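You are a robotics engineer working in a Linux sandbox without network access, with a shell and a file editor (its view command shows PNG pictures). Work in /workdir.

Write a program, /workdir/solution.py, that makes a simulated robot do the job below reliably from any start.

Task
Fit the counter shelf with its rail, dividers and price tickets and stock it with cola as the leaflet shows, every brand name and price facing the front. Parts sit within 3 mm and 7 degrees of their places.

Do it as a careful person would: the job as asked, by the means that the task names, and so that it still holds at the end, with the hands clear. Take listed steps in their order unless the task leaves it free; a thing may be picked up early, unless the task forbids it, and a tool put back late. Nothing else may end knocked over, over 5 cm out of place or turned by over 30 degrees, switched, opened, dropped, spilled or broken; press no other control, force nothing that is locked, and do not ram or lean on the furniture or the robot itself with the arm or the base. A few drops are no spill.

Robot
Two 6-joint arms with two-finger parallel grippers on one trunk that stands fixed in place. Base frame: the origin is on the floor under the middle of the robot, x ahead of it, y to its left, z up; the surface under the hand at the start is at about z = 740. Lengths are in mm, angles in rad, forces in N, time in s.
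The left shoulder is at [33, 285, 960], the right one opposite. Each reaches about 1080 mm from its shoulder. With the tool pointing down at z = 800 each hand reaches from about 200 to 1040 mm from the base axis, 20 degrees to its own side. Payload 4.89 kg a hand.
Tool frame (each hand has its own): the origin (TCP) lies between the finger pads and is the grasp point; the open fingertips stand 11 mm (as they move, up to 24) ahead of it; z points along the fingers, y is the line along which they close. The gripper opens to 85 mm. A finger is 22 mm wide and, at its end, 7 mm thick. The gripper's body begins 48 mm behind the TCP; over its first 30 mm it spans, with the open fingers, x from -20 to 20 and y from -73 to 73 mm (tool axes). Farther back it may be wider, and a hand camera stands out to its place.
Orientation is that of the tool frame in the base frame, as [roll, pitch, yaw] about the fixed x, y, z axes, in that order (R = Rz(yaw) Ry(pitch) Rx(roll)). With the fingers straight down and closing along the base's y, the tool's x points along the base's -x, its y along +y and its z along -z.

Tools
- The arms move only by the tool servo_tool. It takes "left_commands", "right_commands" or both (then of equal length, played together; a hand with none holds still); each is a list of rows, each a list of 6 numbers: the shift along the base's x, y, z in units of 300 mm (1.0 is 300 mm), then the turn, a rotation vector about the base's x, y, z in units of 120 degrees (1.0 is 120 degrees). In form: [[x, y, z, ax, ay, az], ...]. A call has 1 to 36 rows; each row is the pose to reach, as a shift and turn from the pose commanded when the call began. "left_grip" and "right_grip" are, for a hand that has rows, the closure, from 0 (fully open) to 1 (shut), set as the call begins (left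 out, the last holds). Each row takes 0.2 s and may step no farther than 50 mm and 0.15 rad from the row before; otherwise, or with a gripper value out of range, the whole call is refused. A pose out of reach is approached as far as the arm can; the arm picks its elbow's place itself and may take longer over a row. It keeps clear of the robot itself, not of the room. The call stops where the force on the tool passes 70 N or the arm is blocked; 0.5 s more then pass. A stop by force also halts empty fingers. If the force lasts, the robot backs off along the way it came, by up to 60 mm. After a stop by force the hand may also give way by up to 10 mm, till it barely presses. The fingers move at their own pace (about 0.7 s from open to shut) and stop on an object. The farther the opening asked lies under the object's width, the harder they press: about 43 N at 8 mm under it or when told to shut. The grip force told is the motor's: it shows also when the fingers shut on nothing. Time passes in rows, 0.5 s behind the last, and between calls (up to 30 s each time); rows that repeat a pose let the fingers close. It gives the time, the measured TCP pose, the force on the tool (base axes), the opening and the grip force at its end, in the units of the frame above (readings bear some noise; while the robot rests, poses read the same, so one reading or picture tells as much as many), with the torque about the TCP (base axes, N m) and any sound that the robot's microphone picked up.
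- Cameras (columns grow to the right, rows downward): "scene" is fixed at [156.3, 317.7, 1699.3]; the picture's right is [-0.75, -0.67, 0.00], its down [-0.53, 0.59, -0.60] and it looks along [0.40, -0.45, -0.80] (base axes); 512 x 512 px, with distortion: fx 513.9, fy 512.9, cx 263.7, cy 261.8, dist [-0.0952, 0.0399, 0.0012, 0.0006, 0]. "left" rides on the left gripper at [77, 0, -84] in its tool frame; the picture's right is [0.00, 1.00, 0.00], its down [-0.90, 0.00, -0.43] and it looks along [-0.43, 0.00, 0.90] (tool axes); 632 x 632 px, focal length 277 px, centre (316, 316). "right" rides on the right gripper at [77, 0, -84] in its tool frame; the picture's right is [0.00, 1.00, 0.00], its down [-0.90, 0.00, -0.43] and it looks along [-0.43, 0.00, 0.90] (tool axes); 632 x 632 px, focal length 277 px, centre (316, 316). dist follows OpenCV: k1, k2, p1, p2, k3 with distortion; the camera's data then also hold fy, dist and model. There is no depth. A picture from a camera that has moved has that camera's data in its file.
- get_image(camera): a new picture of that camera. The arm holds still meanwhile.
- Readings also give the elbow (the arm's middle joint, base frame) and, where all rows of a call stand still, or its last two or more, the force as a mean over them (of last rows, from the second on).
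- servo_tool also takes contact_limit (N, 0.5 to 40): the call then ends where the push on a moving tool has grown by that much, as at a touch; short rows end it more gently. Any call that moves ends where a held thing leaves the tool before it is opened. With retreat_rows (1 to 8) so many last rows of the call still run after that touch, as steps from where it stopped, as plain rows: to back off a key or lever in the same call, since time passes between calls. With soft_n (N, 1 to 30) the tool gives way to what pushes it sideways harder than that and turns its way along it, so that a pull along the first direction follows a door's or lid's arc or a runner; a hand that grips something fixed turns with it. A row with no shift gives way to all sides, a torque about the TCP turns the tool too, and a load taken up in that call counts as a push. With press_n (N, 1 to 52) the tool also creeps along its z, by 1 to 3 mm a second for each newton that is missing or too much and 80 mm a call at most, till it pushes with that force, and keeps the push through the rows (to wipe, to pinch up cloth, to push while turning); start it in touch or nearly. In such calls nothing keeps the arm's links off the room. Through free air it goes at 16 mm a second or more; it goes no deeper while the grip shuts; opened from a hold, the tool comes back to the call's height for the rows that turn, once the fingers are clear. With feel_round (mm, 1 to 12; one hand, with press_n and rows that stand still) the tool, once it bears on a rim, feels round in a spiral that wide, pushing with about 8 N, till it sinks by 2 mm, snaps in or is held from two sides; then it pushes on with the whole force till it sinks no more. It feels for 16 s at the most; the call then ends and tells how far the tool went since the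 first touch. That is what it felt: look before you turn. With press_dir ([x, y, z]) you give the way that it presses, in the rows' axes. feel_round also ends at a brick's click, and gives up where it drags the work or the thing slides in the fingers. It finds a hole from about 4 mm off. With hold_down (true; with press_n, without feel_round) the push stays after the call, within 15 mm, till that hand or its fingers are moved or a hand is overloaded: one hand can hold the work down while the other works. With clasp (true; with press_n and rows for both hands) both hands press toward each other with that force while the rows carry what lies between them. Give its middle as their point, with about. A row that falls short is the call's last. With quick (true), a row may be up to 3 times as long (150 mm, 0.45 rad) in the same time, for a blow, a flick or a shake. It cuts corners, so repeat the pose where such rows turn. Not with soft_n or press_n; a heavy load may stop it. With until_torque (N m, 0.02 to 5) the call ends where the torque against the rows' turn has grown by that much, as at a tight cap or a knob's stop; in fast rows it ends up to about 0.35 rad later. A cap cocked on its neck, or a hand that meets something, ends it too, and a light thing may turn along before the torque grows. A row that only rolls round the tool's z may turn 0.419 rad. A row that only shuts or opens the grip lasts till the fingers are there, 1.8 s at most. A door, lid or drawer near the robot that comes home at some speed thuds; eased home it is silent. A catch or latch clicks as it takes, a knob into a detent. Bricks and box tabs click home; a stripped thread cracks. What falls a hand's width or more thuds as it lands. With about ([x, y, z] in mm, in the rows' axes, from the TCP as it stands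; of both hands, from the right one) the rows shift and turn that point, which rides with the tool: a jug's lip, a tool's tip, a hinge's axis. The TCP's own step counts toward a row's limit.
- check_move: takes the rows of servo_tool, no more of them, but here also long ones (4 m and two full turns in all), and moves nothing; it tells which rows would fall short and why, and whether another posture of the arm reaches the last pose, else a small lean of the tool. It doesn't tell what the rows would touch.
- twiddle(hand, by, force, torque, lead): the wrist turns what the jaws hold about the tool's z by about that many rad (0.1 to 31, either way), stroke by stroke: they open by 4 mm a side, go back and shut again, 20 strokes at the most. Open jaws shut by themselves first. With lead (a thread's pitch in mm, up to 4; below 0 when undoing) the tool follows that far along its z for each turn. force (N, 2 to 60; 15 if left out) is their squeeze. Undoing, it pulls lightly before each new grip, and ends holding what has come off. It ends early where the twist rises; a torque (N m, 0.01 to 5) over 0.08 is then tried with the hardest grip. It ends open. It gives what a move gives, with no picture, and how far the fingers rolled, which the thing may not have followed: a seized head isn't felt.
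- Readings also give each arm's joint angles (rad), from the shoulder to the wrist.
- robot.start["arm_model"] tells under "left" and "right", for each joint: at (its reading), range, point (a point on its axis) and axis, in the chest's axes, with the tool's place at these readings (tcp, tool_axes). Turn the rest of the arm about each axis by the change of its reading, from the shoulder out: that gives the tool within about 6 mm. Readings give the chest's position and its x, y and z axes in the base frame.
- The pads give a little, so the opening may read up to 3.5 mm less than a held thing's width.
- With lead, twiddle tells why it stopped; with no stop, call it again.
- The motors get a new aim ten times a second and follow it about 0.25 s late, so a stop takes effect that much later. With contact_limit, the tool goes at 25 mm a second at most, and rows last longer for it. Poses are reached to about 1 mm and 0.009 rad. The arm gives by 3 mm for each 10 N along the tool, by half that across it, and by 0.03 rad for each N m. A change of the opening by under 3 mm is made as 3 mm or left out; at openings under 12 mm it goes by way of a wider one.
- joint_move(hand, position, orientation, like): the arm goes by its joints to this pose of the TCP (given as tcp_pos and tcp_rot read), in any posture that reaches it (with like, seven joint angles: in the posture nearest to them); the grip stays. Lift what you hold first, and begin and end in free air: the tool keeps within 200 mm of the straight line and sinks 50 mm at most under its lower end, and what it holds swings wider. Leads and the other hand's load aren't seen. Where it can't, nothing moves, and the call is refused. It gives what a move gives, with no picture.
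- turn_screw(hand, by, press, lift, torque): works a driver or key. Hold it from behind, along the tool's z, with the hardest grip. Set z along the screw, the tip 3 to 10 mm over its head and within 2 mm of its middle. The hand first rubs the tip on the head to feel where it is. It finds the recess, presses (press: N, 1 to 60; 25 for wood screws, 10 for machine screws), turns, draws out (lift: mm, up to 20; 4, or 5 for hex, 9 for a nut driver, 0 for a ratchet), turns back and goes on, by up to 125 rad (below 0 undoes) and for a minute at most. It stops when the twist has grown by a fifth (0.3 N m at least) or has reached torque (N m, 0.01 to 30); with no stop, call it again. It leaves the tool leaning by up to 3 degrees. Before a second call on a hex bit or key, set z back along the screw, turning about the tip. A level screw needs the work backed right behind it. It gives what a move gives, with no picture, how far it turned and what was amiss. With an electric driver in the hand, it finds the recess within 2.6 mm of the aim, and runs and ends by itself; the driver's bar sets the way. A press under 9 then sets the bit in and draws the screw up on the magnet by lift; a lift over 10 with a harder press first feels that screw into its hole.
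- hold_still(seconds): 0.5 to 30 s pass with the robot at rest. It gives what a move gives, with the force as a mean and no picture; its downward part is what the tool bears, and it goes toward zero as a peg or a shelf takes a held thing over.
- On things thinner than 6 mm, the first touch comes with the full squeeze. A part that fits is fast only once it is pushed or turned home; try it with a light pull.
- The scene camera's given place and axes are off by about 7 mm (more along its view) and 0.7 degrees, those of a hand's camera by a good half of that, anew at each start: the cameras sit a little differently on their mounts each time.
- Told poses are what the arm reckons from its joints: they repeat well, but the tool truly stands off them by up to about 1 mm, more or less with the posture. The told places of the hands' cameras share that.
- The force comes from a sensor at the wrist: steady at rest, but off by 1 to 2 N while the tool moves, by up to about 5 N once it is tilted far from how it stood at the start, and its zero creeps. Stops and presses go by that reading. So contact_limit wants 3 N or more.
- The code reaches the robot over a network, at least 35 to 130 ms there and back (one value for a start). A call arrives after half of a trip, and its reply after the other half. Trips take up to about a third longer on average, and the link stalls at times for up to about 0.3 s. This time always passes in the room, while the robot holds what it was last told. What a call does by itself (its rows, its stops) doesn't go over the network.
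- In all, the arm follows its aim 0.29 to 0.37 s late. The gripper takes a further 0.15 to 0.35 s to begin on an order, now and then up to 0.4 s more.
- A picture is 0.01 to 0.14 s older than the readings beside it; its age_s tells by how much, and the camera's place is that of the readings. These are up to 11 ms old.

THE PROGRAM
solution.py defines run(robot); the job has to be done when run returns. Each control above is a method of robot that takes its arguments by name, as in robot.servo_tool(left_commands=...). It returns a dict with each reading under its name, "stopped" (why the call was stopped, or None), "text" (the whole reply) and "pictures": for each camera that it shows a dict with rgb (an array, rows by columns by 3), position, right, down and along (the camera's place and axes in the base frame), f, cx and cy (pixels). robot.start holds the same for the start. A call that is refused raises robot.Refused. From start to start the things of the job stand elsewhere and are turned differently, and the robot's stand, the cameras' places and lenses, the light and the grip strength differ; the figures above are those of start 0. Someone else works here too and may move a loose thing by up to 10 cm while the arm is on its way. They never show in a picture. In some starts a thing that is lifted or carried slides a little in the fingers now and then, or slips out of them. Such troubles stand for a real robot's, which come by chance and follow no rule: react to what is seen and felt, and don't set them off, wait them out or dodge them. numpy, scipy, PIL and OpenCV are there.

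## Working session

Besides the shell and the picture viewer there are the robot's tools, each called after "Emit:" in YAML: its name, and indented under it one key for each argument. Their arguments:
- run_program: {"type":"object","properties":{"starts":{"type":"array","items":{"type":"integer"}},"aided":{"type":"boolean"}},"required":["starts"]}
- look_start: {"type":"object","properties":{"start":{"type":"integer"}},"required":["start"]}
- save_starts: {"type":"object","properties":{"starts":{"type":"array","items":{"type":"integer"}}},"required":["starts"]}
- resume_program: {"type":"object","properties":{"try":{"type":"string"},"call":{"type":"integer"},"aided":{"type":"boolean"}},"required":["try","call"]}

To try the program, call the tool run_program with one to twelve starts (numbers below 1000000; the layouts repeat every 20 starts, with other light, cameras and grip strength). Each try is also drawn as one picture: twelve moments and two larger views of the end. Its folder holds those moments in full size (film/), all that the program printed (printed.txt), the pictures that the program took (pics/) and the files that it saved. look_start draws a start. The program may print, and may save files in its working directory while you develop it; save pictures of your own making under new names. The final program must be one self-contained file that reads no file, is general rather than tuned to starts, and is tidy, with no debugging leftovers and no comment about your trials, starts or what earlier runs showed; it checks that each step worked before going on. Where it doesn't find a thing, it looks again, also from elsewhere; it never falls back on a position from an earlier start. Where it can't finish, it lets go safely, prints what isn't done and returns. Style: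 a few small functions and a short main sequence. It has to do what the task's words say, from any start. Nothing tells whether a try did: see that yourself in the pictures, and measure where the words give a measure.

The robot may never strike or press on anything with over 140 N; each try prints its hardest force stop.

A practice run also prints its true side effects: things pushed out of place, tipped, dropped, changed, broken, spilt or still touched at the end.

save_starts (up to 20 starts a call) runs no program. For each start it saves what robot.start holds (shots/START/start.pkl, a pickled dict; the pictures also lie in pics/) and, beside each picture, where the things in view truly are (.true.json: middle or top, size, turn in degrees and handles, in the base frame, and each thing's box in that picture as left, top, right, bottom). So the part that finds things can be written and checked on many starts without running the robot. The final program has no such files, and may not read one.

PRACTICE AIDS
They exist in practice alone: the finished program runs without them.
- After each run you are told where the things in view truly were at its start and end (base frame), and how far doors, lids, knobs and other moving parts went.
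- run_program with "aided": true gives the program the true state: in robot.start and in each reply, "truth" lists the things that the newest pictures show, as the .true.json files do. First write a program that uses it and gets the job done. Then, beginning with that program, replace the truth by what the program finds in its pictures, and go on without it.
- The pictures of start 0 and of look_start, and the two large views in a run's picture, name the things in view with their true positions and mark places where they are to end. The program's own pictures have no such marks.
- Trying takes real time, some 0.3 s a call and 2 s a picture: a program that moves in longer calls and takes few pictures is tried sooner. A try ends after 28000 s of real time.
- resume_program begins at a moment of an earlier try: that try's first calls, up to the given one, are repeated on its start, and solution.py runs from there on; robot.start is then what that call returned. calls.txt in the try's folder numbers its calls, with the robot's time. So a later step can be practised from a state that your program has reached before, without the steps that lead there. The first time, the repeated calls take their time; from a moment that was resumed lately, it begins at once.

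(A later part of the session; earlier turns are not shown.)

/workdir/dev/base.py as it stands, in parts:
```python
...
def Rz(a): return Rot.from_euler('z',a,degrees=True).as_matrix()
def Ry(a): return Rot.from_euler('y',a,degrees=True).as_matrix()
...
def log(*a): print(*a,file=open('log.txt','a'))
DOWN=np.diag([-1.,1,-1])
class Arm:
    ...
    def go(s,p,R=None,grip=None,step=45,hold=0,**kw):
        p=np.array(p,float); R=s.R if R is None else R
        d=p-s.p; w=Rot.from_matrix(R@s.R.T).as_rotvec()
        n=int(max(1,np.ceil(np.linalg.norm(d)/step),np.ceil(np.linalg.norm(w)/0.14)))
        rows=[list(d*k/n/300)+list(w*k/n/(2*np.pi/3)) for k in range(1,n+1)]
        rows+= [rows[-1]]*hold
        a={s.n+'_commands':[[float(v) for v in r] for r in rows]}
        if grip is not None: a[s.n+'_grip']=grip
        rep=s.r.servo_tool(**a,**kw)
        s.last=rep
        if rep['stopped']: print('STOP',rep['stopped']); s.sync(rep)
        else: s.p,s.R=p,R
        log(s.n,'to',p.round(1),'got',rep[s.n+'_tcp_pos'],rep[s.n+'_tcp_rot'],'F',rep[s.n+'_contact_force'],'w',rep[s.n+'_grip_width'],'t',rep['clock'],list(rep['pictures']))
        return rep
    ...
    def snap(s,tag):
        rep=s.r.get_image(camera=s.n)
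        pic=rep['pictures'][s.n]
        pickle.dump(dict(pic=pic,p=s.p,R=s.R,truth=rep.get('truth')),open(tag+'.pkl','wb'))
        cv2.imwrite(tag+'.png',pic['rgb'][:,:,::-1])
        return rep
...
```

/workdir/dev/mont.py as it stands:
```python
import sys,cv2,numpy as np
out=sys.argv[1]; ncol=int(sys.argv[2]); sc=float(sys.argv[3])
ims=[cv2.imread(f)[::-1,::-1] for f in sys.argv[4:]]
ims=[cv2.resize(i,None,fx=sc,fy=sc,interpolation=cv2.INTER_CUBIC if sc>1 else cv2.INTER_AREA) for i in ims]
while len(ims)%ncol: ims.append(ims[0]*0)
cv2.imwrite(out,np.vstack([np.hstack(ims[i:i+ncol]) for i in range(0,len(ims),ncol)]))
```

```bash
cd /workdir; cat runs/007_start0/e.txt | tr -s ' '
```

```text
start [-0.1 -0.1 -0.1] [-5 2 -3] [ 250 288 1747 2033 1576 1824]
same [ 0.1 -0.3 0. ] [-5 2 -2] [ 250 288 1747 2032 1574 1822]
same [ 0.1 -0.3 0. ] [-5 2 -2] [ 250 288 1747 2032 1576 1822]
same [ 0.1 -0.3 0. ] [-5 2 -2] [ 250 288 1747 2032 1576 1822]
y0.3 [ 0.1 -0.3 0. ] [-5 2 -2] [ 250 288 1747 2032 1576 1822]
y0.6 [ 0.1 -0.3 0. ] [-5 2 -2] [ 250 288 1747 2032 1576 1822]
y0.9 [ 0.1 -0.3 0. ] [-5 2 -2] [ 250 288 1747 2032 1576 1822]
y1.2 [0.2 0.9 0. ] [-5 2 -2] [ 251 290 1745 2032 1576 1826]
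y1.5 [ 0.2 0.9 -0.1] [-5 2 -2] [ 251 290 1745 2032 1576 1826]
y1.8 [ 0.2 0.9 -0.1] [-5 2 -2] [ 251 290 1745 2032 1576 1826]
y2.1 [-0.1 1.9 -0.1] [-5 2 -2] [ 253 288 1745 2032 1576 1827]
y2.4 [-0.1 1.9 -0.1] [-5 2 -2] [ 253 288 1745 2032 1576 1826]
y2.1 [-0.1 1.9 -0.1] [-5 2 -2] [ 253 288 1745 2032 1576 1826]
y1.8 [-0.1 1.9 -0.1] [-5 2 -2] [ 253 288 1745 2032 1576 1826]
y1.5 [0.1 0.8 0. ] [-5 2 -2] [ 251 290 1745 2032 1574 1826]
y1.2 [0.1 0.9 0. ] [-5 2 -2] [ 251 290 1745 2032 1576 1826]
y0.9 [0.1 0.9 0. ] [-5 2 -2] [ 251 290 1745 2032 1576 1826]
y0.6 [-0.6 0.1 0. ] [-5 2 -2] [ 251 286 1749 2033 1574 1824]
y0.3 [ 0.2 -0.6 0.1] [-5 2 -2] [ 250 288 1747 2032 1574 1822]
y0.0 [ 0.2 -0.6 0. ] [-5 2 -2] [ 250 288 1747 2033 1576 1822]
y-0.3 [ 0.2 -0.6 0. ] [-5 2 -2] [ 250 288 1747 2033 1576 1822]
y-0.6 [ 0.2 -0.6 0. ] [-5 2 -2] [ 250 288 1747 2033 1576 1822]
rx2 [ 0.2 -0.6 0. ] [-5 2 -2] [ 250 288 1747 2033 1576 1822]
rx4 [ 0.2 -0.7 0.1] [ 7 1 -2] [ 244 284 1752 2037 1564 1817]
rx6 [ 0.1 -0.6 -0.1] [ 5 2 -2] [ 244 284 1751 2037 1566 1819]
rx8 [ 0.1 -0.6 -0.1] [ 5 2 -2] [ 244 284 1751 2037 1566 1819]
rx10 [ 0.1 -0.7 -0.1] [ 5 2 -2] [ 244 284 1751 2037 1566 1819]
rx12 [ 0.1 -0.7 -0.1] [ 5 2 -2] [ 244 284 1751 2037 1566 1819]
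rx14 [ 0.3 -0.9 0. ] [16 0 -2] [ 241 283 1756 2042 1555 1813]
rx16 [ 0.2 -0.9 -0.1] [14 0 -2] [ 241 283 1756 2040 1557 1813]
rx14 [ 0.2 -0.9 -0.1] [14 0 -2] [ 241 283 1756 2040 1557 1813]
rx12 [ 0.2 -0.9 -0.1] [14 0 -2] [ 241 283 1756 2040 1557 1813]
rx10 [ 0.2 -0.9 -0.1] [14 0 -2] [ 241 283 1756 2040 1557 1813]
rx8 [ 0.1 -0.6 -0.1] [ 4 2 -2] [ 246 286 1751 2037 1567 1819]
rx6 [ 0.1 -0.7 -0.1] [ 5 2 -2] [ 244 284 1751 2037 1566 1819]
rx4 [ 0.1 -0.7 -0.1] [ 5 2 -2] [ 244 284 1751 2037 1566 1819]
rx2 [ 0.1 -0.6 -0.1] [ 5 2 -2] [ 244 284 1751 2037 1566 1819]
rx0 [ 0.1 -0.6 -0.1] [ 5 2 -2] [ 244 284 1751 2037 1566 1819]
rx-2 [ 0. -0.6 -0.1] [-2 -5 -2] [ 248 284 1754 2042 1574 1822]
rx-4 [ 0.1 -0.5 0. ] [-7 2 -2] [ 250 288 1745 2032 1578 1824]
rz2 [ 0.1 -0.5 -0.1] [-7 2 -2] [ 250 288 1745 2032 1578 1824]
rz4 [ 0. -0.5 -0.1] [-2 -4 7] [ 248 284 1754 2042 1574 1812]
rz6 [ 0. -0.6 -0.1] [-2 -6 7] [ 248 284 1754 2042 1574 1813]
rz8 [ 0. -0.6 -0.1] [-2 -6 7] [ 248 284 1754 2042 1574 1813]
rz10 [ 0. -0.6 -0.1] [-2 -6 7] [ 248 284 1754 2042 1574 1813]
rz12 [ 0. -0.6 -0.1] [-2 -6 7] [ 248 284 1754 2042 1574 1813]
rz10 [ 0. -0.6 -0.1] [-2 -6 7] [ 248 284 1754 2042 1574 1813]
rz8 [ 0. -0.6 -0.1] [-2 -6 7] [ 248 284 1754 2042 1574 1813]
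rz6 [ 0. -0.6 -0.1] [-2 -6 7] [ 248 284 1754 2042 1574 1813]
rz4 [ 0. -0.6 -0.1] [-2 -6 7] [ 248 284 1754 2042 1574 1813]
rz2 [ 0. -0.6 -0.1] [-2 -6 7] [ 248 284 1754 2042 1574 1813]
rz0 [ 0. -0.6 -0.1] [-2 -6 -2] [ 248 284 1754 2042 1574 1822]
rz-2 [ 0. -0.6 -0.1] [-2 -6 -2] [ 248 284 1754 2042 1574 1822]
rz-4 [ 0. -0.6 -0.1] [-2 -6 -2] [ 248 284 1754 2042 1574 1822]
z-0 [ 0. -0.6 -0.1] [-2 -6 -2] [ 248 284 1754 2042 1574 1822]
z-5 [ 0.1 -0.6 -5.2] [-2 -6 -2] [ 248 290 1759 2054 1574 1822]
z-10 [ 0. -0.4 -10.2] [-2 -6 -2] [ 248 295 1766 2066 1574 1822]
z-15 [ 0. -0.5 -15.1] [-2 -6 -2] [ 248 302 1773 2079 1574 1822]
z-20 [ -0.1 -0.5 -20.4] [-2 -6 -2] [ 248 307 1780 2091 1574 1822]
z-25 [ -0.3 -0.6 -25.2] [-2 -6 -2] [ 248 312 1787 2103 1574 1822]
z-30 [ 0.1 -0.5 -29.9] [-2 -6 -2] [ 248 319 1792 2117 1574 1822]
z-35 [ 0.1 -0.5 -35.1] [-2 -6 -2] [ 248 326 1799 2128 1574 1822]
z-40 [ 0.2 -0.3 -40.3] [-2 -6 -2] [ 248 332 1805 2142 1574 1822]
z-45 [ 0. -0.7 -45.6] [-2 -6 -2] [ 248 339 1810 2154 1574 1822]
```

```bash
cd /workdir; cat dev/base.py | sed "s/if rep\['stopped'\]: print('STOP',rep\['stopped'\]); s.sync(rep)/if rep['stopped']:\n            log('STOP',rep['stopped'][:110]); s.sync(rep)\n            if np.linalg.norm(Rot.from_matrix(s.R@R.T).as_rotvec())<0.03: s.R=R/" > dev/base2.py; cp dev/base2.py solution.py; cat >> solution.py <<'EOF'
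def grip(w): return float(np.clip(1-w/85.3,0,1))
def pos(A): return np.array(A.last[A.n+'_tcp_pos'])
def rot(A): return Rot.from_euler('xyz',A.last[A.n+'_tcp_rot']).as_matrix()
def near(A,name,p):
    ts=[t for t in A.last.get('truth',[]) if name in t['name']]
    return min(ts,key=lambda t:np.linalg.norm(np.array(t['centre'])-p)) if ts else None
def inhand(A,name,tag):
    t=near(A,name,pos(A)); 
    if t is None: log('HAND',name,tag,None); return None
    rel=rot(A).T@(np.array(t['centre'])-pos(A))
    ty=np.degrees(np.arctan2(*rot(A)[1::-1,0]))
    log('HAND',name,tag,rel.round(1),round((t['yaw']-ty+180)%360-180,1),t['tilt'],'w',A.last[A.n+'_grip_width'],'t',A.last['clock'],[l for l in A.last['text'].split('\n') if 'sound' in l or 'hear' in l])
    return t
def pic(A): A.last=A.r.get_image(camera=A.n)
def carry(A,name,p0,yaw,dz,w,target,tyaw,zsafe,pre=(0,0),wclose=0):
    A.go([*A.p[:2],max(A.p[2],zsafe)])
    Rg=Rz(yaw)@DOWN
    A.go([*p0[:2],A.p[2]],Rz((yaw+np.degrees(np.arctan2(-A.R[1,0],-A.R[0,0])))/2)@DOWN,grip=grip(w))
    A.go([p0[0],p0[1],p0[2]+dz+70],Rg); pic(A)
    t=near(A,name,p0); c=np.array(t['centre'])
    if np.linalg.norm(c-p0)>3:
        log('MOVED',name,p0,t); A.go([c[0],c[1],A.p[2]])
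    A.go(c+[0,0,dz],Rg,step=15)
    t=near(A,name,c)
    if np.linalg.norm(np.array(t['centre'])-c)>3: log('MOVED LATE',name,c,t)
    A.go(A.p,grip=grip(wclose),hold=4); inhand(A,name,'gripped')
    A.go(A.p+[0,0,30],step=15); inhand(A,name,'lift30')
    A.go([*A.p[:2],zsafe],step=30); inhand(A,name,'lifted')
    Rp=Rz(tyaw)@DOWN; target=np.array(target,float)
    A.go([*target[:2],zsafe],Rp,step=30); t=inhand(A,name,'over')
    if A.last[A.n+'_grip_width']<2: log('LOST',t); A.snap('lost'); return False
    off=pos(A)-t['centre']
    A.go(target+off+[*pre,55],step=15); t=inhand(A,name,'low')
    if A.last[A.n+'_grip_width']<2: log('LOST',t); A.snap('lost'); return False
    off=A.p-t['centre']
    if any(pre): A.go(target+off+[0,0,52],step=2)
    A.go(target+off+[0,0,-3],step=2,contact_limit=6); inhand(A,name,'in')
    A.go(A.p,grip=grip(min(w,A.last[A.n+'_grip_width']+14)),hold=3)
    A.go([*A.p[:2],zsafe],step=25); log('PLACED',name,target,near(A,name,target))
    return True
def wrap(a): return (a+180)%360-180
def run(robot):
    L=Arm(robot,'left'); R=Arm(robot,'right')
    T={}
    def add(rep):
        for t in rep['truth']: T[(t['name'],round(t['centre'][0]/20),round(t['centre'][1]/20))]=t
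    add(robot.start)
    L.go([500,450,1120]); R.go([500,-450,1120]); add(robot.get_image(camera='scene'))
    def all_(n): return [t for t in T.values() if n in t['name']]
    S=np.array(all_('counter')[0]['centre']); S[2]=740
    t=all_('rail')[0]
    carry(R,'rail',np.array(t['centre']),t['yaw'],27,22,S+[-44.8,0,52.5],-90,900)
    for t,y in zip(all_('divider'),(86,0,-86)):
        carry(R,'divider',np.array(t['centre']),t['yaw'],34,22,S+[20.4,y,60],0,930,pre=(-2,0))
    cans=all_('can'); bots=all_('bottle')
    for x in (50.5,-9.5):
        for y in (-43,-129):
            t=cans.pop(); a=wrap(t['yaw']+90); b=np.clip(a,-150,150)
            carry(R,'can',np.array(t['centre']),b,47,75,S+[x,y,97],b-a,1100)
        R.go([500,-450,1120])
        for y in (43,129):
            t=bots.pop(); a=wrap(t['yaw']+90); b=np.clip(a,-150,150)
            carry(L,'bottle',np.array(t['centre']),b,101,55,S+[x,y,128],b-a,1180)
        L.go([500,450,1120])
    for n,y in (('yellow',86),('green',-86)):
        t=all_(n)[0]
        carry(R,n,np.array(t['centre']),t['yaw']+90,25,72,S+[-79.5,y,31],0,880,wclose=53)
    R.go([*R.p[:2],1050]); R.go([S[0]-150,S[1],1050],Ry(-10)@DOWN); R.snap('end')
EOF
```

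```text
(no output)
```

Emit:
run_program:
  starts: [0,1,2,3]
  aided: true

```text
start 0: the program crashed; ended at 252 s after 123 calls; force stops 0; side effects: cs can is still touched; picture: runs/008_start0/film.png
truly, at the start (base frame, mm): front rail middle [469.0, -161.0, 770.0], turned -91.0 degrees; shelf divider middle [435.0, -68.0, 778.0], turned -91.0 degrees; shelf divider middle [432.0, -252.0, 778.0], turned -91.0 degrees; shelf divider middle [399.0, -59.0, 778.0], turned -91.0 degrees; yellow price ticket middle [395.0, -299.0, 773.0], turned -91.0 degrees; green price ticket middle [396.0, -204.0, 773.0], turned -91.0 degrees; small cola bottle middle [830.0, 90.0, 838.0], turned -47.0 degrees; small cola bottle middle [653.0, 291.0, 838.0], turned -5.0 degrees; small cola bottle middle [662.0, 147.0, 838.0], turned 72.0 degrees; small cola bottle middle [555.0, 102.0, 838.0], turned 8.0 degrees; slim cola can middle [596.0, -453.0, 807.0], turned 164.0 degrees; slim cola can middle [677.0, -598.0, 807.0], turned -122.0 degrees; slim cola can middle [742.0, -407.0, 807.0], turned 18.0 degrees; slim cola can middle [447.0, -584.0, 807.0], turned -39.0 degrees; counter shelf middle [627.0, -150.0, 790.0], turned -90.0 degrees; leaflet middle [971.0, -217.0, 873.0], turned -87.0 degrees
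truly, at the end (base frame, mm): front rail middle [540.0, -151.0, 781.0], turned -104.0 degrees; shelf divider middle [648.0, -64.0, 800.0], turned 0.0 degrees; shelf divider middle [629.0, -174.0, 783.0], turned 35.0 degrees; shelf divider middle [648.0, -236.0, 800.0], turned 0.0 degrees; yellow price ticket middle [395.0, -299.0, 773.0], turned -91.0 degrees; green price ticket middle [397.0, -204.0, 773.0], turned -91.0 degrees; small cola bottle middle [830.0, 90.0, 838.0], turned -47.0 degrees; small cola bottle middle [653.0, 291.0, 838.0], turned -5.0 degrees; small cola bottle middle [677.0, -20.0, 868.0], turned -89.0 degrees; small cola bottle middle [626.0, -166.0, 822.0], turned 2.0 degrees; slim cola can middle [596.0, -453.0, 807.0], turned 164.0 degrees; slim cola can middle [619.0, -192.0, 925.0], turned -92.0 degrees; slim cola can middle [678.0, -279.0, 837.0], turned -91.0 degrees; slim cola can middle [682.0, -206.0, 837.0], turned -79.0 degrees; counter shelf middle [627.0, -150.0, 790.0], turned -90.0 degrees; slotted block middle [433.0, -160.0, 750.0], turned -91.0 degrees
Traceback (most recent call last):
  File "solution.py", line 101, in run
    carry(R,'can',np.array(t['centre']),b,47,75,S+[x,y,97],b-a,1100)
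    ~~~~~^^^^^^^^^^^^^^^^^^^^^^^^^^^^^^^^^^^^^^^^^^^^^^^^^^^^^^^^^^^
  File "solution.py", line 79, in carry
    A.go(target+off+[0,0,-3],step=2,contact_limit=6); inhand(A,name,'in')
    ~~~~^^^^^^^^^^^^^^^^^^^^^^^^^^^^^^^^^^^^^^^^^^^^
  File "solution.py", line 21, in go
    rep=s.r.servo_tool(**a,**kw)
Refused: the rows must be a list of 1 to 36 entries

start 1: the program ran to its end; ended at 434 s after 195 calls; force stops 0; side effects: none; picture: runs/008_start1/film.png
truly, at the start (base frame, mm): front rail middle [376.0, 28.0, 770.0], turned -92.0 degrees; shelf divider middle [344.0, 122.0, 778.0], turned -92.0 degrees; shelf divider middle [337.0, -62.0, 778.0], turned -92.0 degrees; shelf divider middle [308.0, 131.0, 778.0], turned -92.0 degrees; yellow price ticket middle [299.0, -109.0, 773.0], turned -92.0 degrees; green price ticket middle [302.0, -14.0, 773.0], turned -92.0 degrees; small cola bottle middle [682.0, 313.0, 838.0], turned 76.0 degrees; small cola bottle middle [694.0, 151.0, 838.0], turned 142.0 degrees; small cola bottle middle [602.0, 386.0, 838.0], turned 4.0 degrees; small cola bottle middle [519.0, 263.0, 838.0], turned -75.0 degrees; slim cola can middle [614.0, -279.0, 807.0], turned 41.0 degrees; slim cola can middle [639.0, -394.0, 807.0], turned 44.0 degrees; slim cola can middle [340.0, -280.0, 807.0], turned 17.0 degrees; slim cola can middle [485.0, -419.0, 807.0], turned -102.0 degrees; counter shelf middle [527.0, 0.0, 790.0], turned -90.0 degrees; slotted block middle [340.0, 30.0, 750.0], turned -92.0 degrees
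truly, at the end (base frame, mm): front rail middle [482.0, 1.0, 792.0], turned -90.0 degrees; shelf divider middle [547.0, 86.0, 800.0], turned 0.0 degrees; shelf divider middle [548.0, 0.0, 800.0], turned 0.0 degrees; shelf divider middle [547.0, -86.0, 800.0], turned 0.0 degrees; yellow price ticket middle [448.0, 86.0, 771.0], turned -90.0 degrees; green price ticket middle [448.0, -86.0, 771.0], turned -90.0 degrees; small cola bottle middle [517.0, 128.0, 868.0], turned -90.0 degrees; small cola bottle middle [517.0, 43.0, 868.0], turned -90.0 degrees; small cola bottle middle [577.0, 129.0, 868.0], turned -90.0 degrees; small cola bottle middle [577.0, 43.0, 868.0], turned -90.0 degrees; slim cola can middle [517.0, -129.0, 837.0], turned -89.0 degrees; slim cola can middle [518.0, -42.0, 837.0], turned -89.0 degrees; slim cola can middle [577.0, -129.0, 837.0], turned -89.0 degrees; slim cola can middle [578.0, -42.0, 837.0], turned -90.0 degrees; slotted block middle [340.0, 30.0, 750.0], turned -92.0 degrees; counter shelf middle [527.0, 0.0, 790.0], turned -90.0 degrees

start 2: the program ran to its end; ended at 392 s after 189 calls; force stops 0; side effects: none; picture: runs/008_start2/film.png
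truly, at the start (base frame, mm): front rail middle [542.0, -44.0, 770.0], turned -84.0 degrees; shelf divider middle [497.0, 44.0, 778.0], turned -84.0 degrees; shelf divider middle [516.0, -139.0, 778.0], turned -84.0 degrees; shelf divider middle [460.0, 48.0, 778.0], turned -84.0 degrees; yellow price ticket middle [485.0, -191.0, 773.0], turned -84.0 degrees; green price ticket middle [475.0, -96.0, 773.0], turned -84.0 degrees; small cola bottle middle [765.0, 340.0, 838.0], turned 100.0 degrees; small cola bottle middle [873.0, 123.0, 838.0], turned 47.0 degrees; small cola bottle middle [639.0, 268.0, 838.0], turned 93.0 degrees; small cola bottle middle [546.0, 185.0, 838.0], turned -178.0 degrees; slim cola can middle [873.0, -285.0, 807.0], turned 47.0 degrees; slim cola can middle [508.0, -427.0, 807.0], turned 111.0 degrees; slim cola can middle [636.0, -495.0, 807.0], turned 162.0 degrees; slim cola can middle [660.0, -361.0, 807.0], turned -70.0 degrees; counter shelf middle [677.0, -100.0, 790.0], turned -90.0 degrees; slotted block middle [506.0, -48.0, 750.0], turned -84.0 degrees
truly, at the end (base frame, mm): front rail middle [633.0, -100.0, 792.0], turned -90.0 degrees; shelf divider middle [700.0, -13.0, 800.0], turned -1.0 degrees; shelf divider middle [699.0, -100.0, 800.0], turned -1.0 degrees; shelf divider middle [699.0, -186.0, 800.0], turned 0.0 degrees; yellow price ticket middle [600.0, -12.0, 771.0], turned -90.0 degrees; green price ticket middle [599.0, -185.0, 771.0], turned -90.0 degrees; small cola bottle middle [765.0, 340.0, 838.0], turned 100.0 degrees; small cola bottle middle [873.0, 123.0, 838.0], turned 47.0 degrees; small cola bottle middle [730.0, 30.0, 868.0], turned -91.0 degrees; small cola bottle middle [667.0,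 -45.0, 828.0], turned -61.0 degrees; slim cola can middle [667.0, -229.0, 837.0], turned -91.0 degrees; slim cola can middle [668.0, -142.0, 837.0], turned -91.0 degrees; slim cola can middle [727.0, -228.0, 837.0], turned -91.0 degrees; slim cola can middle [734.0, -160.0, 840.0], turned -87.0 degrees; slotted block middle [506.0, -48.0, 750.0], turned -84.0 degrees; counter shelf middle [679.0, -99.0, 790.0], turned -91.0 degrees

start 3: the program ran to its end; ended at 398 s after 188 calls; force stops 0; side effects: none; picture: runs/008_start3/film.png
truly, at the start (base frame, mm): front rail middle [539.0, -160.0, 770.0], turned -86.0 degrees; shelf divider middle [497.0, -70.0, 778.0], turned -86.0 degrees; shelf divider middle [510.0, -254.0, 778.0], turned -86.0 degrees; shelf divider middle [460.0, -65.0, 778.0], turned -86.0 degrees; yellow price ticket middle [477.0, -304.0, 773.0], turned -86.0 degrees; green price ticket middle [470.0, -210.0, 773.0], turned -86.0 degrees; small cola bottle middle [874.0, 142.0, 838.0], turned 135.0 degrees; small cola bottle middle [832.0, 240.0, 838.0], turned -39.0 degrees; small cola bottle middle [846.0, 364.0, 838.0], turned -3.0 degrees; small cola bottle middle [565.0, 388.0, 838.0], turned 89.0 degrees; slim cola can middle [523.0, -402.0, 807.0], turned 136.0 degrees; slim cola can middle [777.0, -476.0, 807.0], turned 162.0 degrees; slim cola can middle [842.0, -252.0, 807.0], turned -122.0 degrees; slim cola can middle [730.0, -291.0, 807.0], turned -109.0 degrees; slotted block middle [503.0, -162.0, 750.0], turned -86.0 degrees; counter shelf middle [677.0, -50.0, 790.0], turned -90.0 degrees
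truly, at the end (base frame, mm): front rail middle [633.0, -49.0, 792.0], turned -90.0 degrees; shelf divider middle [568.0, -24.0, 755.0], turned -85.0 degrees; shelf divider middle [697.0, -50.0, 800.0], turned 0.0 degrees; shelf divider middle [698.0, -136.0, 800.0], turned 0.0 degrees; yellow price ticket middle [598.0, 36.0, 771.0], turned -90.0 degrees; green price ticket middle [598.0, -136.0, 771.0], turned -90.0 degrees; small cola bottle middle [874.0, 142.0, 838.0], turned 135.0 degrees; small cola bottle middle [666.0, -9.0, 868.0], turned -89.0 degrees; small cola bottle middle [717.0, 78.0, 868.0], turned -90.0 degrees; small cola bottle middle [727.0, -6.0, 868.0], turned -88.0 degrees; slim cola can middle [668.0, -179.0, 837.0], turned -87.0 degrees; slim cola can middle [667.0, -92.0, 837.0], turned -90.0 degrees; slim cola can middle [728.0, -178.0, 837.0], turned -90.0 degrees; slim cola can middle [728.0, -92.0, 837.0], turned -91.0 degrees; slotted block middle [503.0, -162.0, 750.0], turned -86.0 degrees; counter shelf middle [677.0, -50.0, 790.0], turned -90.0 degrees
```

```bash
cd /workdir; for s in 0 2 3; do echo == $s; python3 - <<EOF
import re
prev=None;prevl=None
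for l in open('runs/008_start$s/log.txt'):
    if l.startswith(('LOST','MOVED')): print(l.strip()[:230])
    if l.startswith('HAND'):
        m=re.match(r'HAND (\w+) (\w+) \[(.*?)\] (\S+) (\S+) w (\S+)',l)
        if not m: print(l.strip()); continue
        v=[float(x) for x in m.group(3).split()]+[float(m.group(4)),float(m.group(5)),float(m.group(6))]
        if m.group(2)!='gripped' and max(abs(a-b) for a,b in zip(v,prev))>1.7: print('   ',prevl.strip()[5:]); print('  >',l.strip()[5:])
        prev,prevl=v,l
EOF
done; grep -h 'HAND.*gripped' runs/008_start1/log.txt | cut -c6-
```

```text
== 0
    rail low [ 0.2  0.1 26.6] -179.7 0 w 4.8 t 18.3 []
  > rail in [ 0.4  0.5 26.3] 179.9 7 w 4.8 t 23.3 []
    divider over [ 0.8  0.1 33.8] -179.7 0 w 4.1 t 40.1 []
  > divider low [ 1.   0.2 33.7] 179.9 1 w 4.1 t 41.4 []
    divider over [ 0.3  0.1 34.8] -179.8 0 w 4.1 t 67.8 []
  > divider low [ 1.4 -0.4 34. ] -179.7 4 w 4.1 t 69.2 []
    divider low [ 1.4 -0.4 34. ] -179.7 4 w 4.1 t 69.2 []
  > divider in [ 4.7  0.2 30.4] -179.8 22 w 4.1 t 73.7 []
    can lifted [-0.7 -0.4 47.1] 90.1 0 w 52.8 t 118.0 []
  > can over [-1.2 -0.6 48.6] 92.1 0 w 52.8 t 121.9 []
    can over [-1.2 -0.6 48.6] 92.1 0 w 52.8 t 121.9 []
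  > can low [-0.5  0.4 49.4] 97.0 0 w 52.3 t 124.8 []
    bottle lifted [  1.3  -0.2 101. ] 102.0 0 w 30.5 t 210.4 []
  > bottle over [  1.4   0.6 104.6] 103.0 0 w 30.5 t 215.4 []
    can over [-0.7 -0.1 46.6] 89.1 0 w 52.8 t 248.8 []
  > can low [ 1.4  0.1 31. ] 88.0 3 w 52.8 t 251.8 []
== 2
    rail lifted [ 0.4  0.2 26.8] -179.9 0 w 4.8 t 17.7 []
  > rail over [ 0.9 -0.1 26.4] 180.0 0 w 4.8 t 19.3 []
    divider lifted [ 0.3  0.4 33.6] 179.9 0 w 4.0 t 95.1 []
  > divider over [ 0.4 -0.2 33.7] -179.8 0 w 4.0 t 98.4 []
    bottle gripped [ 82.2 -17.3 100. ] 99.2 0 w 0.0 t 313.0 []
  > bottle lift30 [ 81.8 -16.8 130.6] 99.2 0 w 0.0 t 314.1 []
    bottle lift30 [ 81.8 -16.8 130.6] 99.2 0 w 0.0 t 314.1 []
  > bottle lifted [ 81.3 -17.1 341.9] 99.2 0 w 0.0 t 316.8 []
    bottle lifted [ 81.3 -17.1 341.9] 99.2 0 w 0.0 t 316.8 []
  > bottle over [-117.2   52.4  311.2] 99.4 0 w 0.0 t 321.1 []
LOST {'name': 'small cola bottle', 'centre': [728.0, 30.0, 868.0], 'size': [55.0, 55.0, 196.0], 'yaw': -90.0, 'tilt': 0, 'foot_top_z': [770.0, 966.0]}
    bottle gripped [40.3 74.4 99.9] 79.1 0 w 0.0 t 332.1 []
  > bottle lift30 [ 40.   74.9 129.6] 79.1 0 w 0.0 t 333.2 []
    bottle lift30 [ 40.   74.9 129.6] 79.1 0 w 0.0 t 333.2 []
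  > bottle lifted [ 39.9  75.5 340.9] 79.0 0 w 0.0 t 335.6 []
    bottle lifted [ 39.9  75.5 340.9] 79.0 0 w 0.0 t 335.6 []
  > bottle over [-113.7  -75.7  310.6] 79.2 0 w 0.0 t 340.7 []
LOST {'name': 'small cola bottle', 'centre': [728.0, 30.0, 868.0], 'size': [55.0, 55.0, 196.0], 'yaw': -90.0, 'tilt': 0, 'foot_top_z': [770.0, 966.0]}
== 3
    rail lifted [ 0.   0.3 27. ] -179.9 0 w 4.7 t 15.4 []
  > rail over [ 0.3 -0.2 33.2] -179.9 0 w 4.7 t 17.1 []
    divider lifted [-0.9  0.3 33.7] -179.8 0 w 4.0 t 38.9 []
  > divider over [ 22.  -34.1 177.7] 131.5 69 w 0.0 t 40.9 []
LOST {'name': 'shelf divider', 'centre': [573.0, -24.0, 752.0], 'size': [123.0, 4.0, 60.0], 'yaw': -85.0, 'tilt': 69, 'foot_top_z': [740.0, 765.0]}
    divider over [-0.5 -0.3 33.9] 179.9 0 w 4.0 t 55.2 []
  > divider low [-0.3 -0.4 34.2] -179.9 0 w 4.0 t 56.5 []
    can lifted [-0.   0.1 46.8] 90.0 0 w 52.7 t 269.1 []
  > can over [-0.2  0.1 49.3] 93.3 0 w 52.7 t 273.3 []
    bottle gripped [  4.1 -28.4  74.7] -169.6 12 w 63.5 t 334.1 []
  > bottle lift30 [  4.  -50.5  99.7] -169.6 1 w 0.0 t 335.9 []
    bottle lift30 [  4.  -50.5  99.7] -169.6 1 w 0.0 t 335.9 []
  > bottle lifted [  5.5 -50.7 310.5] -169.6 0 w 0.0 t 338.4 []
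    bottle lifted [  5.5 -50.7 310.5] -169.6 0 w 0.0 t 338.4 []
  > bottle over [-79.1 -72.4 310.7] 56.4 0 w 0.0 t 342.5 []
LOST {'name': 'small cola bottle', 'centre': [666.0, -9.0, 868.0], 'size': [55.0, 55.0, 196.0], 'yaw': -89.0, 'tilt': 0, 'foot_top_z': [770.0, 966.0]}
rail gripped [-0.4 -0.3 26. ] 180.0 0 w 4.8 t 14.9 []
divider gripped [ 0.   0.4 33.8] 179.9 0 w 4.0 t 38.6 []
divider gripped [-0.1 -0.2 34.2] 180.0 0 w 4.0 t 66.5 []
divider gripped [ 0.3  0.4 34.1] 179.9 0 w 4.0 t 94.8 []
can gripped [-0.1  0.3 47.3] 89.9 0 w 52.8 t 123.3 []
can gripped [-0.5 -0.2 47.1] 89.9 0 w 52.8 t 155.1 []
bottle gripped [ -0.4   0.2 101.1] 90.1 0 w 30.0 t 188.1 []
bottle gripped [ 1.000e-01 -2.000e-01  1.012e+02] 90.2 0 w 30.0 t 218.5 []
can gripped [ 0.3  0.2 47.5] 89.9 0 w 52.8 t 253.2 []
can gripped [ 0.1 -0.2 46.9] 90.0 0 w 52.8 t 286.1 []
bottle gripped [ -0.   -0.5 100.6] 90.0 0 w 31.2 t 321.1 []
bottle gripped [  0.2  -0.3 100.9] 106.1 0 w 30.8 t 354.2 []
yellow gripped [-0.3  0.3 25. ] 90.0 0 w 56.0 t 389.9 []
green gripped [-0.9  0.1 24.6] 89.9 0 w 56.0 t 414.6 []
```

```bash
cd /workdir; python3 - <<'EOF'
import re,numpy as np
for s in (0,2,3):
    n=0
    for l in open(f'runs/008_start{s}/log.txt'):
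        m=re.match(r'(\w+) to \[(.*?)\] got \[(.*?)\]',l)
        if m:
            a=np.array(m.group(2).split(),float); b=np.array(eval(m.group(3)))
            if np.linalg.norm(a-b)>8 and n<4 and abs(a-b)[:2].max()>4: print(s,l.strip()[:150]); n+=1
EOF
grep -A3 'HAND rail low' runs/008_start0/log.txt | cut -c1-170; grep -c . runs/008_start1/calls.txt; python3 dev/mont.py pics/a.png 2 1 runs/008_start1/end.png runs/008_start3/end.png
```

```text
0 left to [ 677.5 -107.  1180. ] got [663.8, -84.6, 1180.1] [-3.138, 0.005, -2.962] F [0.0, -0.4, -2.8] w 30.0 t 186.2 []
0 left to [ 676.3 -106.6 1024.1] got [663.0, -84.4, 1028.6] [3.14, 0.005, -2.961] F [-0.9, -0.3, 7.1] w 30.0 t 189.1 []
0 left to [ 690.8 -129.6  961.1] got [663.9, -85.3, 1028.7] [-3.142, 0.002, -2.962] F [-0.5, -0.2, -1.6] w 30.0 t 190.5 []
2 left to [ 727.5  -57.  1180. ] got [706.4, -30.1, 1178.8] [-3.138, 0.005, 2.969] F [0.2, 0.8, -3.3] w 30.0 t 189.7 []
2 left to [ 727.9  -57.1 1023.8] got [706.1, -29.8, 1028.7] [-3.138, 0.01, 2.967] F [0.8, 0.3, 8.4] w 30.0 t 192.6 []
2 left to [749.4 -84.1 960.8] got [707.7, -31.9, 1028.7] [3.14, 0.01, 2.967] F [-0.6, 0.5, -0.7] w 30.0 t 194.0 []
2 left to [ 873.  123. 1180.] got [809.1, 177.1, 1179.0] [-3.136, 0.002, -1.871] F [-0.6, 1.0, -0.1] w 54.4 t 306.3 []
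3 right to [697.4  36.  930. ] got [611.7, -8.7, 929.5] [-3.135, 0.0, 2.505] F [-0.1, -0.3, -0.5] w 0.0 t 40.9 []
3 left to [ 729.7  -12.1 1180. ] got [725.1, -5.4, 1177.7] [3.141, 0.008, 2.679] F [-0.6, 0.5, 0.3] w 45.6 t 190.0 []
3 left to [ 874.  142. 1180.] got [765.0, 66.5, 1178.6] [-3.14, 0.007, 2.569] F [-0.3, -0.3, 0.0] w 54.9 t 323.1 []
3 left to [ 874.  142. 1009.] got [764.9, 66.5, 1007.8] [3.14, 0.008, 1.387] F [-0.2, -0.1, 0.9] w 54.9 t 325.7 []
HAND rail low [ 0.2  0.1 26.6] -179.7 0 w 4.8 t 18.3 []
STOP stopped in row 22 (right hand): the force on the tool changed by as much as was asked; the commanded pose now 
right to [ 582.6 -150.   815.9] got [582.5, -150.0, 839.3] [-3.141, 0.014, 1.572] F [-0.1, 0.3, 1.8] w 4.8 t 23.3 []
HAND rail in [ 0.4  0.5 26.3] 179.9 7 w 4.8 t 23.3 []
195
```

View /workdir/pics/a.png

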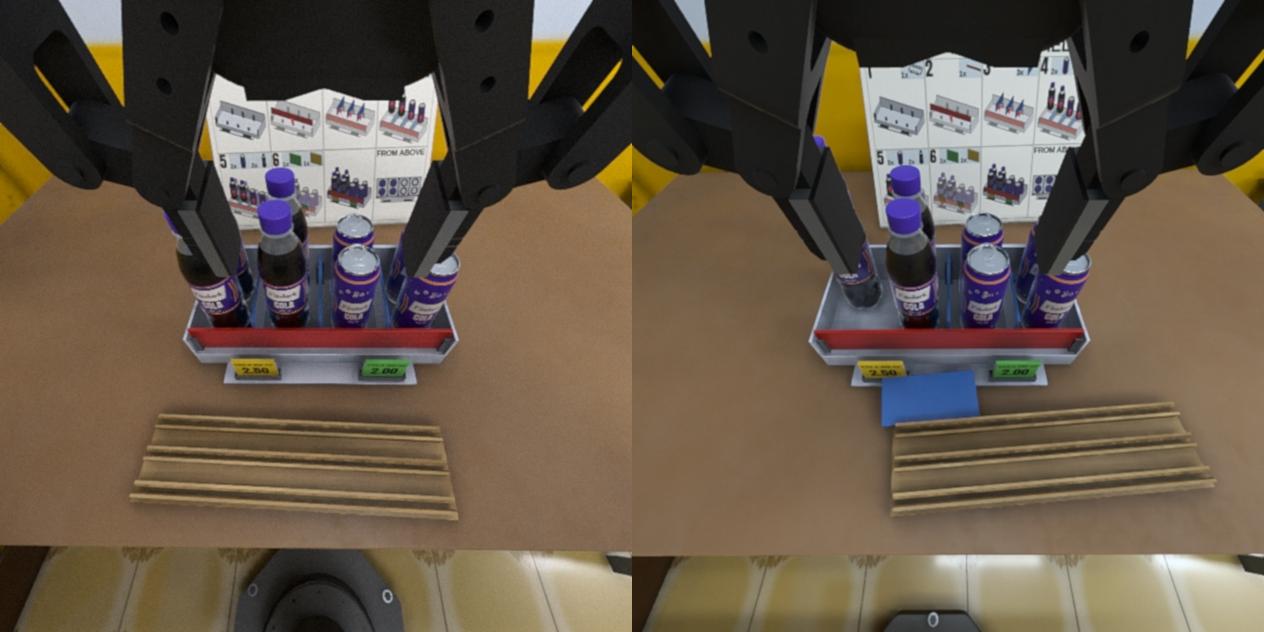

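```bash
cd /workdir; cat > dev/aided2.py <<'EOF'
import numpy as np, cv2, pickle
from scipy.spatial.transform import Rotation as Rot
def Rz(a): return Rot.from_euler('z',a,degrees=True).as_matrix()
def Ry(a): return Rot.from_euler('y',a,degrees=True).as_matrix()
def Rx(a): return Rot.from_euler('x',a,degrees=True).as_matrix()
def log(*a): print(*a,file=open('log.txt','a'))
DOWN=np.diag([-1.,1,-1])
def wrap(a): return (a+180)%360-180
class Arm:
    def __init__(s,robot,name):
        s.r=robot; s.n=name; s.last=robot.start; s.p,s.R=s.pos(),s.rot(); s.base=np.array([60,420 if name=='left' else -420]); s.k=0
    def pos(s): return np.array(s.last[s.n+'_tcp_pos'],float)
    def rot(s): return Rot.from_euler('xyz',s.last[s.n+'_tcp_rot']).as_matrix()
    def w(s): return s.last[s.n+'_grip_width']
    def F(s): return np.array(s.last[s.n+'_contact_force'])
    def T(s): return np.array(s.last[s.n+'_torque'])
    def go(s,p,R=None,w=None,step=45,hold=0,**kw):
        p=np.array(p,float); R=s.R if R is None else R
        d=p-s.p; v=Rot.from_matrix(R@s.R.T).as_rotvec()
        y0,y1=[np.arctan2(-M[1,1]*0-M[0,1],M[1,1]) for M in (s.R,R)]
        if abs(y1-y0)>3: 
            s.go(s.p+d/2,Rz(np.degrees(y0+y1)/2)@DOWN,w,step); return s.go(p,R,None,step)
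        n=int(min(36-hold,max(1,np.ceil(np.linalg.norm(d)/step),np.ceil(np.linalg.norm(v)/0.14))))
        rows=[list(d*k/n/300)+list(v*k/n/(2*np.pi/3)) for k in range(1,n+1)]; rows+=[rows[-1]]*hold
        a={s.n+'_commands':[[float(x) for x in r] for r in rows]}
        if w is not None: a[s.n+'_grip']=float(np.clip(1-w/85.3,0,1))
        s.last=rep=s.r.servo_tool(**a,**kw); s.p,s.R=p,R
        if rep['stopped'] or np.linalg.norm(s.pos()-p)>4: log('STOP',rep['stopped'],rep['text'].split('\n')[-1][:200]); s.p=s.pos()
        if np.linalg.norm(Rot.from_matrix(s.rot()@R.T).as_rotvec())>0.04: s.R=s.rot()
        log(s.n,p.round(1),s.pos(),'F',s.F(),'T',s.T(),'w',s.w(),'t',rep['clock'])
    def snap(s,tag,**kw):
        s.last=rep=s.r.get_image(camera=s.n); s.k+=1
        pickle.dump(dict(pic=rep['pictures'][s.n],hand=s.n,truth=rep.get('truth'),rep={k:v for k,v in rep.items() if k not in('pictures','text','truth')},**kw),open(f'{s.n}{s.k:03d}_{tag}.pkl','wb'))
    def reach(s,p): return np.linalg.norm(np.array(p[:2])-s.base)<np.hypot(np.sqrt(max(0,812**2-(p[2]-718)**2))+100,127)
def near(A,name,p):
    ts=[t for t in A.last.get('truth',[]) if name in t['name']]
    return min(ts,key=lambda t:np.linalg.norm(np.array(t['centre'])-p)) if ts else None
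def inhand(A,name,tag):
    t=near(A,name,A.pos())
    if t is None: log('HAND',name,tag,None); return None
    rel=A.rot().T@(np.array(t['centre'])-A.pos()); ty=np.degrees(np.arctan2(*A.rot()[1::-1,0]))
    log('HAND',name,tag,' '.join('%.1f'%v for v in [*rel,wrap(t['yaw']-ty),t['tilt'],A.w(),A.last['clock'],t['foot_top_z'][0]]))
    return t
class Lost(Exception): pass
def check(A,name,tag):
    t=inhand(A,name,tag)
    if A.w()<2 or 'left the' in str(A.last['stopped']):
        log('LOST',A.last['text'].split('\n')[-3:]); A.last=A.r.hold_still(seconds=3); A.go([*A.p[:2],max(A.p[2],1050)],w=85); A.snap('lost'); A.last=A.r.get_image(camera='scene')
        log('LOST',[t for t in A.last['truth'] if t['tilt']>5]); raise Lost
    return t
def pick(A,name,p0,yaw,dz,w,wclose=0):
    A.go([*p0[:2],A.p[2]],Rz(yaw)@DOWN,w=w)
    A.go([p0[0],p0[1],p0[2]+dz+70]); A.snap('pre_'+name)
    t=near(A,name,p0); c=np.array(t['centre'])
    if np.linalg.norm(c-p0)>3: log('MOVED',name,p0,t); A.go([c[0],c[1],A.p[2]])
    A.go(c+[0,0,dz+35],step=15); t=near(A,name,c)
    if np.linalg.norm(np.array(t['centre'])-c)>3: log('MOVED LATE',name,c,t); c=np.array(t['centre']); A.go([c[0],c[1],A.p[2]])
    A.go(c+[0,0,dz],step=15); t=near(A,name,c)
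    if np.linalg.norm(np.array(t['centre'])-c)>3: log('MOVED LATER',name,c,t)
    A.go(A.p,w=wclose,hold=3); inhand(A,name,'gripped')
def carry(A,name,pts,R):
    for i,p in enumerate(pts):
        A.go(p,R if i else None,step=30); t=check(A,name,f'way{i}')
    return t
def touch(A,d,n=8):
    A.go(A.p,hold=2); F0=A.F(); d=np.array(d,float)
    for k in range(n):
        A.go(A.p+d,hold=2)
        if (F0-A.F())@d>2: log('TOUCH',k,A.F()-F0); return
    log('NOTOUCH')
def finish(A,name,target,w,z):
    t=check(A,name,'low')
    A.go(A.p+[0,0,target[2]-t['centre'][2]-3],step=2,contact_limit=6); inhand(A,name,'in')
    A.go(A.p,w=w,hold=3); A.go([*A.p[:2],z],step=25); A.snap('post_'+name); log('PLACED',name,target,near(A,name,target))
def run(robot):
    L=Arm(robot,'left'); R=Arm(robot,'right'); T=[]
    def add(rep):
        for t in rep['truth']:
            if not any(u['name']==t['name'] and np.linalg.norm(np.subtract(u['centre'],t['centre']))<10 for u in T): T.append(t)
    add(robot.start)
    def all_(n): return [t for t in T if n in t['name']]
    S=np.array(all_('counter')[0]['centre']); S[2]=740
    for A,sg in ((L,1),(R,-1)):
        for x in (450,720): A.go([x,sg*330,1150]); A.snap('survey'); add(A.last)
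        A.go([500,sg*450,1120])
    for A,sg in ((L,1),(R,-1)):
        for yaw in (0,90,-90): A.go(S+[-60,0,280],Rz(yaw)@DOWN); A.snap('cal')
        if A is L: A.go([500,sg*450,1120],DOWN)
    try: job(L,R,S,all_)
    except Lost: pass
def job(L,R,S,all_):
    t=all_('rail')[0]; tg=S+[-44.8,0,52.5]
    pick(R,'rail',np.array(t['centre']),t['yaw'],26,20)
    t=carry(R,'rail',[[*R.p[:2],872],[*tg[:2],872]],Rz(-90)@DOWN); R.snap('held_rail')
    L.go(S+[-220,60,260],Ry(-20)@DOWN); L.snap('obs_rail'); t=check(R,'rail','obs')
    off=R.p-t['centre']; c=tg+[0,-3,41.5]
    R.go(c+Rx(-2.5)@off,Rx(-2.5)@R.R,step=3); touch(R,[0,1,0]); corner=R.p+[0,171,-50]
    R.go(corner+Rx(2.5)@(R.p-corner)+[0,-.5,0],Rx(2.5)@R.R,step=1,hold=2); finish(R,'rail',tg,18,880); L.snap('obs_post')
    L.go([L.p[0],450,1100],DOWN)
    for t,y in zip(all_('divider'),(86,0,-86)):
        tg=S+[20.4,y,60]
        pick(R,'divider',np.array(t['centre']),t['yaw'],21,18)
        t=carry(R,'divider',[[*R.p[:2],875],[tg[0]-10,tg[1],875]],DOWN); R.snap('held_divider')
        L.go(tg+[-50,230,230],Rz(-60)@Ry(-15)@DOWN); L.snap('obs_divider'); t=check(R,'divider','obs')
        R.go(tg+[-3,0,54]+R.p-t['centre'],step=5); touch(R,[1,0,0]); R.go(R.p-[1,0,0]); finish(R,'divider',tg,18,900)
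        L.go([500,450,1100],DOWN)
    todo={'can':all_('can'),'bottle':all_('bottle')}; placed=[]
    def clear(a,b,me):
        P=a[:2]+np.linspace(0,1,50)[:,None]*(b[:2]-a[:2])
        return max([850]+[u['foot_top_z'][1]+10 for u in todo['can']+todo['bottle']+placed if u is not me and np.linalg.norm(P-u['centre'][:2],axis=1).min()<66])
    for x in (50.5,-9.5):
        for A,name,ys,h,dz,w in ((R,'can',(-43,-129),67,42,75),(L,'bottle',(43,129),98,100,55)):
            for y in ys:
                tg=S+[x,y,30+h]; opts=[]
                for t in todo[name]:
                    c=np.array(t['centre'])
                    for via in (tg,tg-[70,0,0],tg-[140,0,0]):
                        z=max(clear(c,via,t),clear(via,tg,t))+h+dz
                        if A.reach([*c[:2],z]) and A.reach([*tg[:2],z]): opts.append((z+np.linalg.norm(via-tg)/100,len(opts),t,via))
                if not opts: log('SKIP'); continue
                z,_,t,via=min(opts); todo[name].remove(t); a=wrap(t['yaw']+90); b=np.clip(a,-140,140)
                A.go([*A.p[:2],1020]); pick(A,name,np.array(t['centre']),b,dz,w)
                t=carry(A,name,[[*A.p[:2],z],[*via[:2],z],[*tg[:2],z]],Rz(b-a)@DOWN); A.snap('held_'+name)
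                A.go(tg+[0,0,25]+A.p-t['centre'],Rz(wrap(-90-t['yaw']))@A.R,step=15); finish(A,name,tg,A.w()+16,1020)
                placed.append(dict(centre=tg,foot_top_z=[770,770+2*h]))
            A.go([500,A.base[1],1100],DOWN)
    for n,y in (('yellow',86),('green',-86)):
        t=all_(n)[0]; tg=S+[-79.5,y,31]
        R.go([t['centre'][0]-50,t['centre'][1],1020]); R.go(R.p-[0,0,100])
        pick(R,n,np.array(t['centre']),t['yaw']+90,20,72,53)
        t=carry(R,n,[[*R.p[:2],830],[*tg[:2],830]],DOWN); R.snap('held_'+n)
        R.go(tg+[0,0,20]+R.p-t['centre'],step=10); finish(R,n,tg,70,860); R.go(R.p+[-60,0,160])
    R.go([S[0]-150,S[1],1050],Ry(-10)@DOWN); R.snap('end')
EOF
cp dev/aided2.py solution.py
cat > dev/ev.py <<'EOF'
import sys,glob
for d in sorted(glob.glob(f'runs/{sys.argv[1]}_*'),key=lambda s:int(s.split('start')[-1])):
    print('==',d); prev=None; n=0
    for l in open(d+'/log.txt'):
        if l.startswith(('LOST','MOVED','NOTOUCH','SKIP')): print('  ',l.strip()[:260])
        if l.startswith('HAND'):
            w=l.split()
            if w[3]=='None': continue
            v=[float(x) for x in w[3:]]
            if w[2]=='gripped': n+=1
            elif max(abs(a-b) for a,b in zip(v[:5],prev))>1.9: print('  ',n,w[1],w[2],'d',[round(a-b,1) for a,b in zip(v[:5],prev)],'foot',v[-1],'t',v[-2])
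            prev=v
EOF
```

```text
(no output)
```

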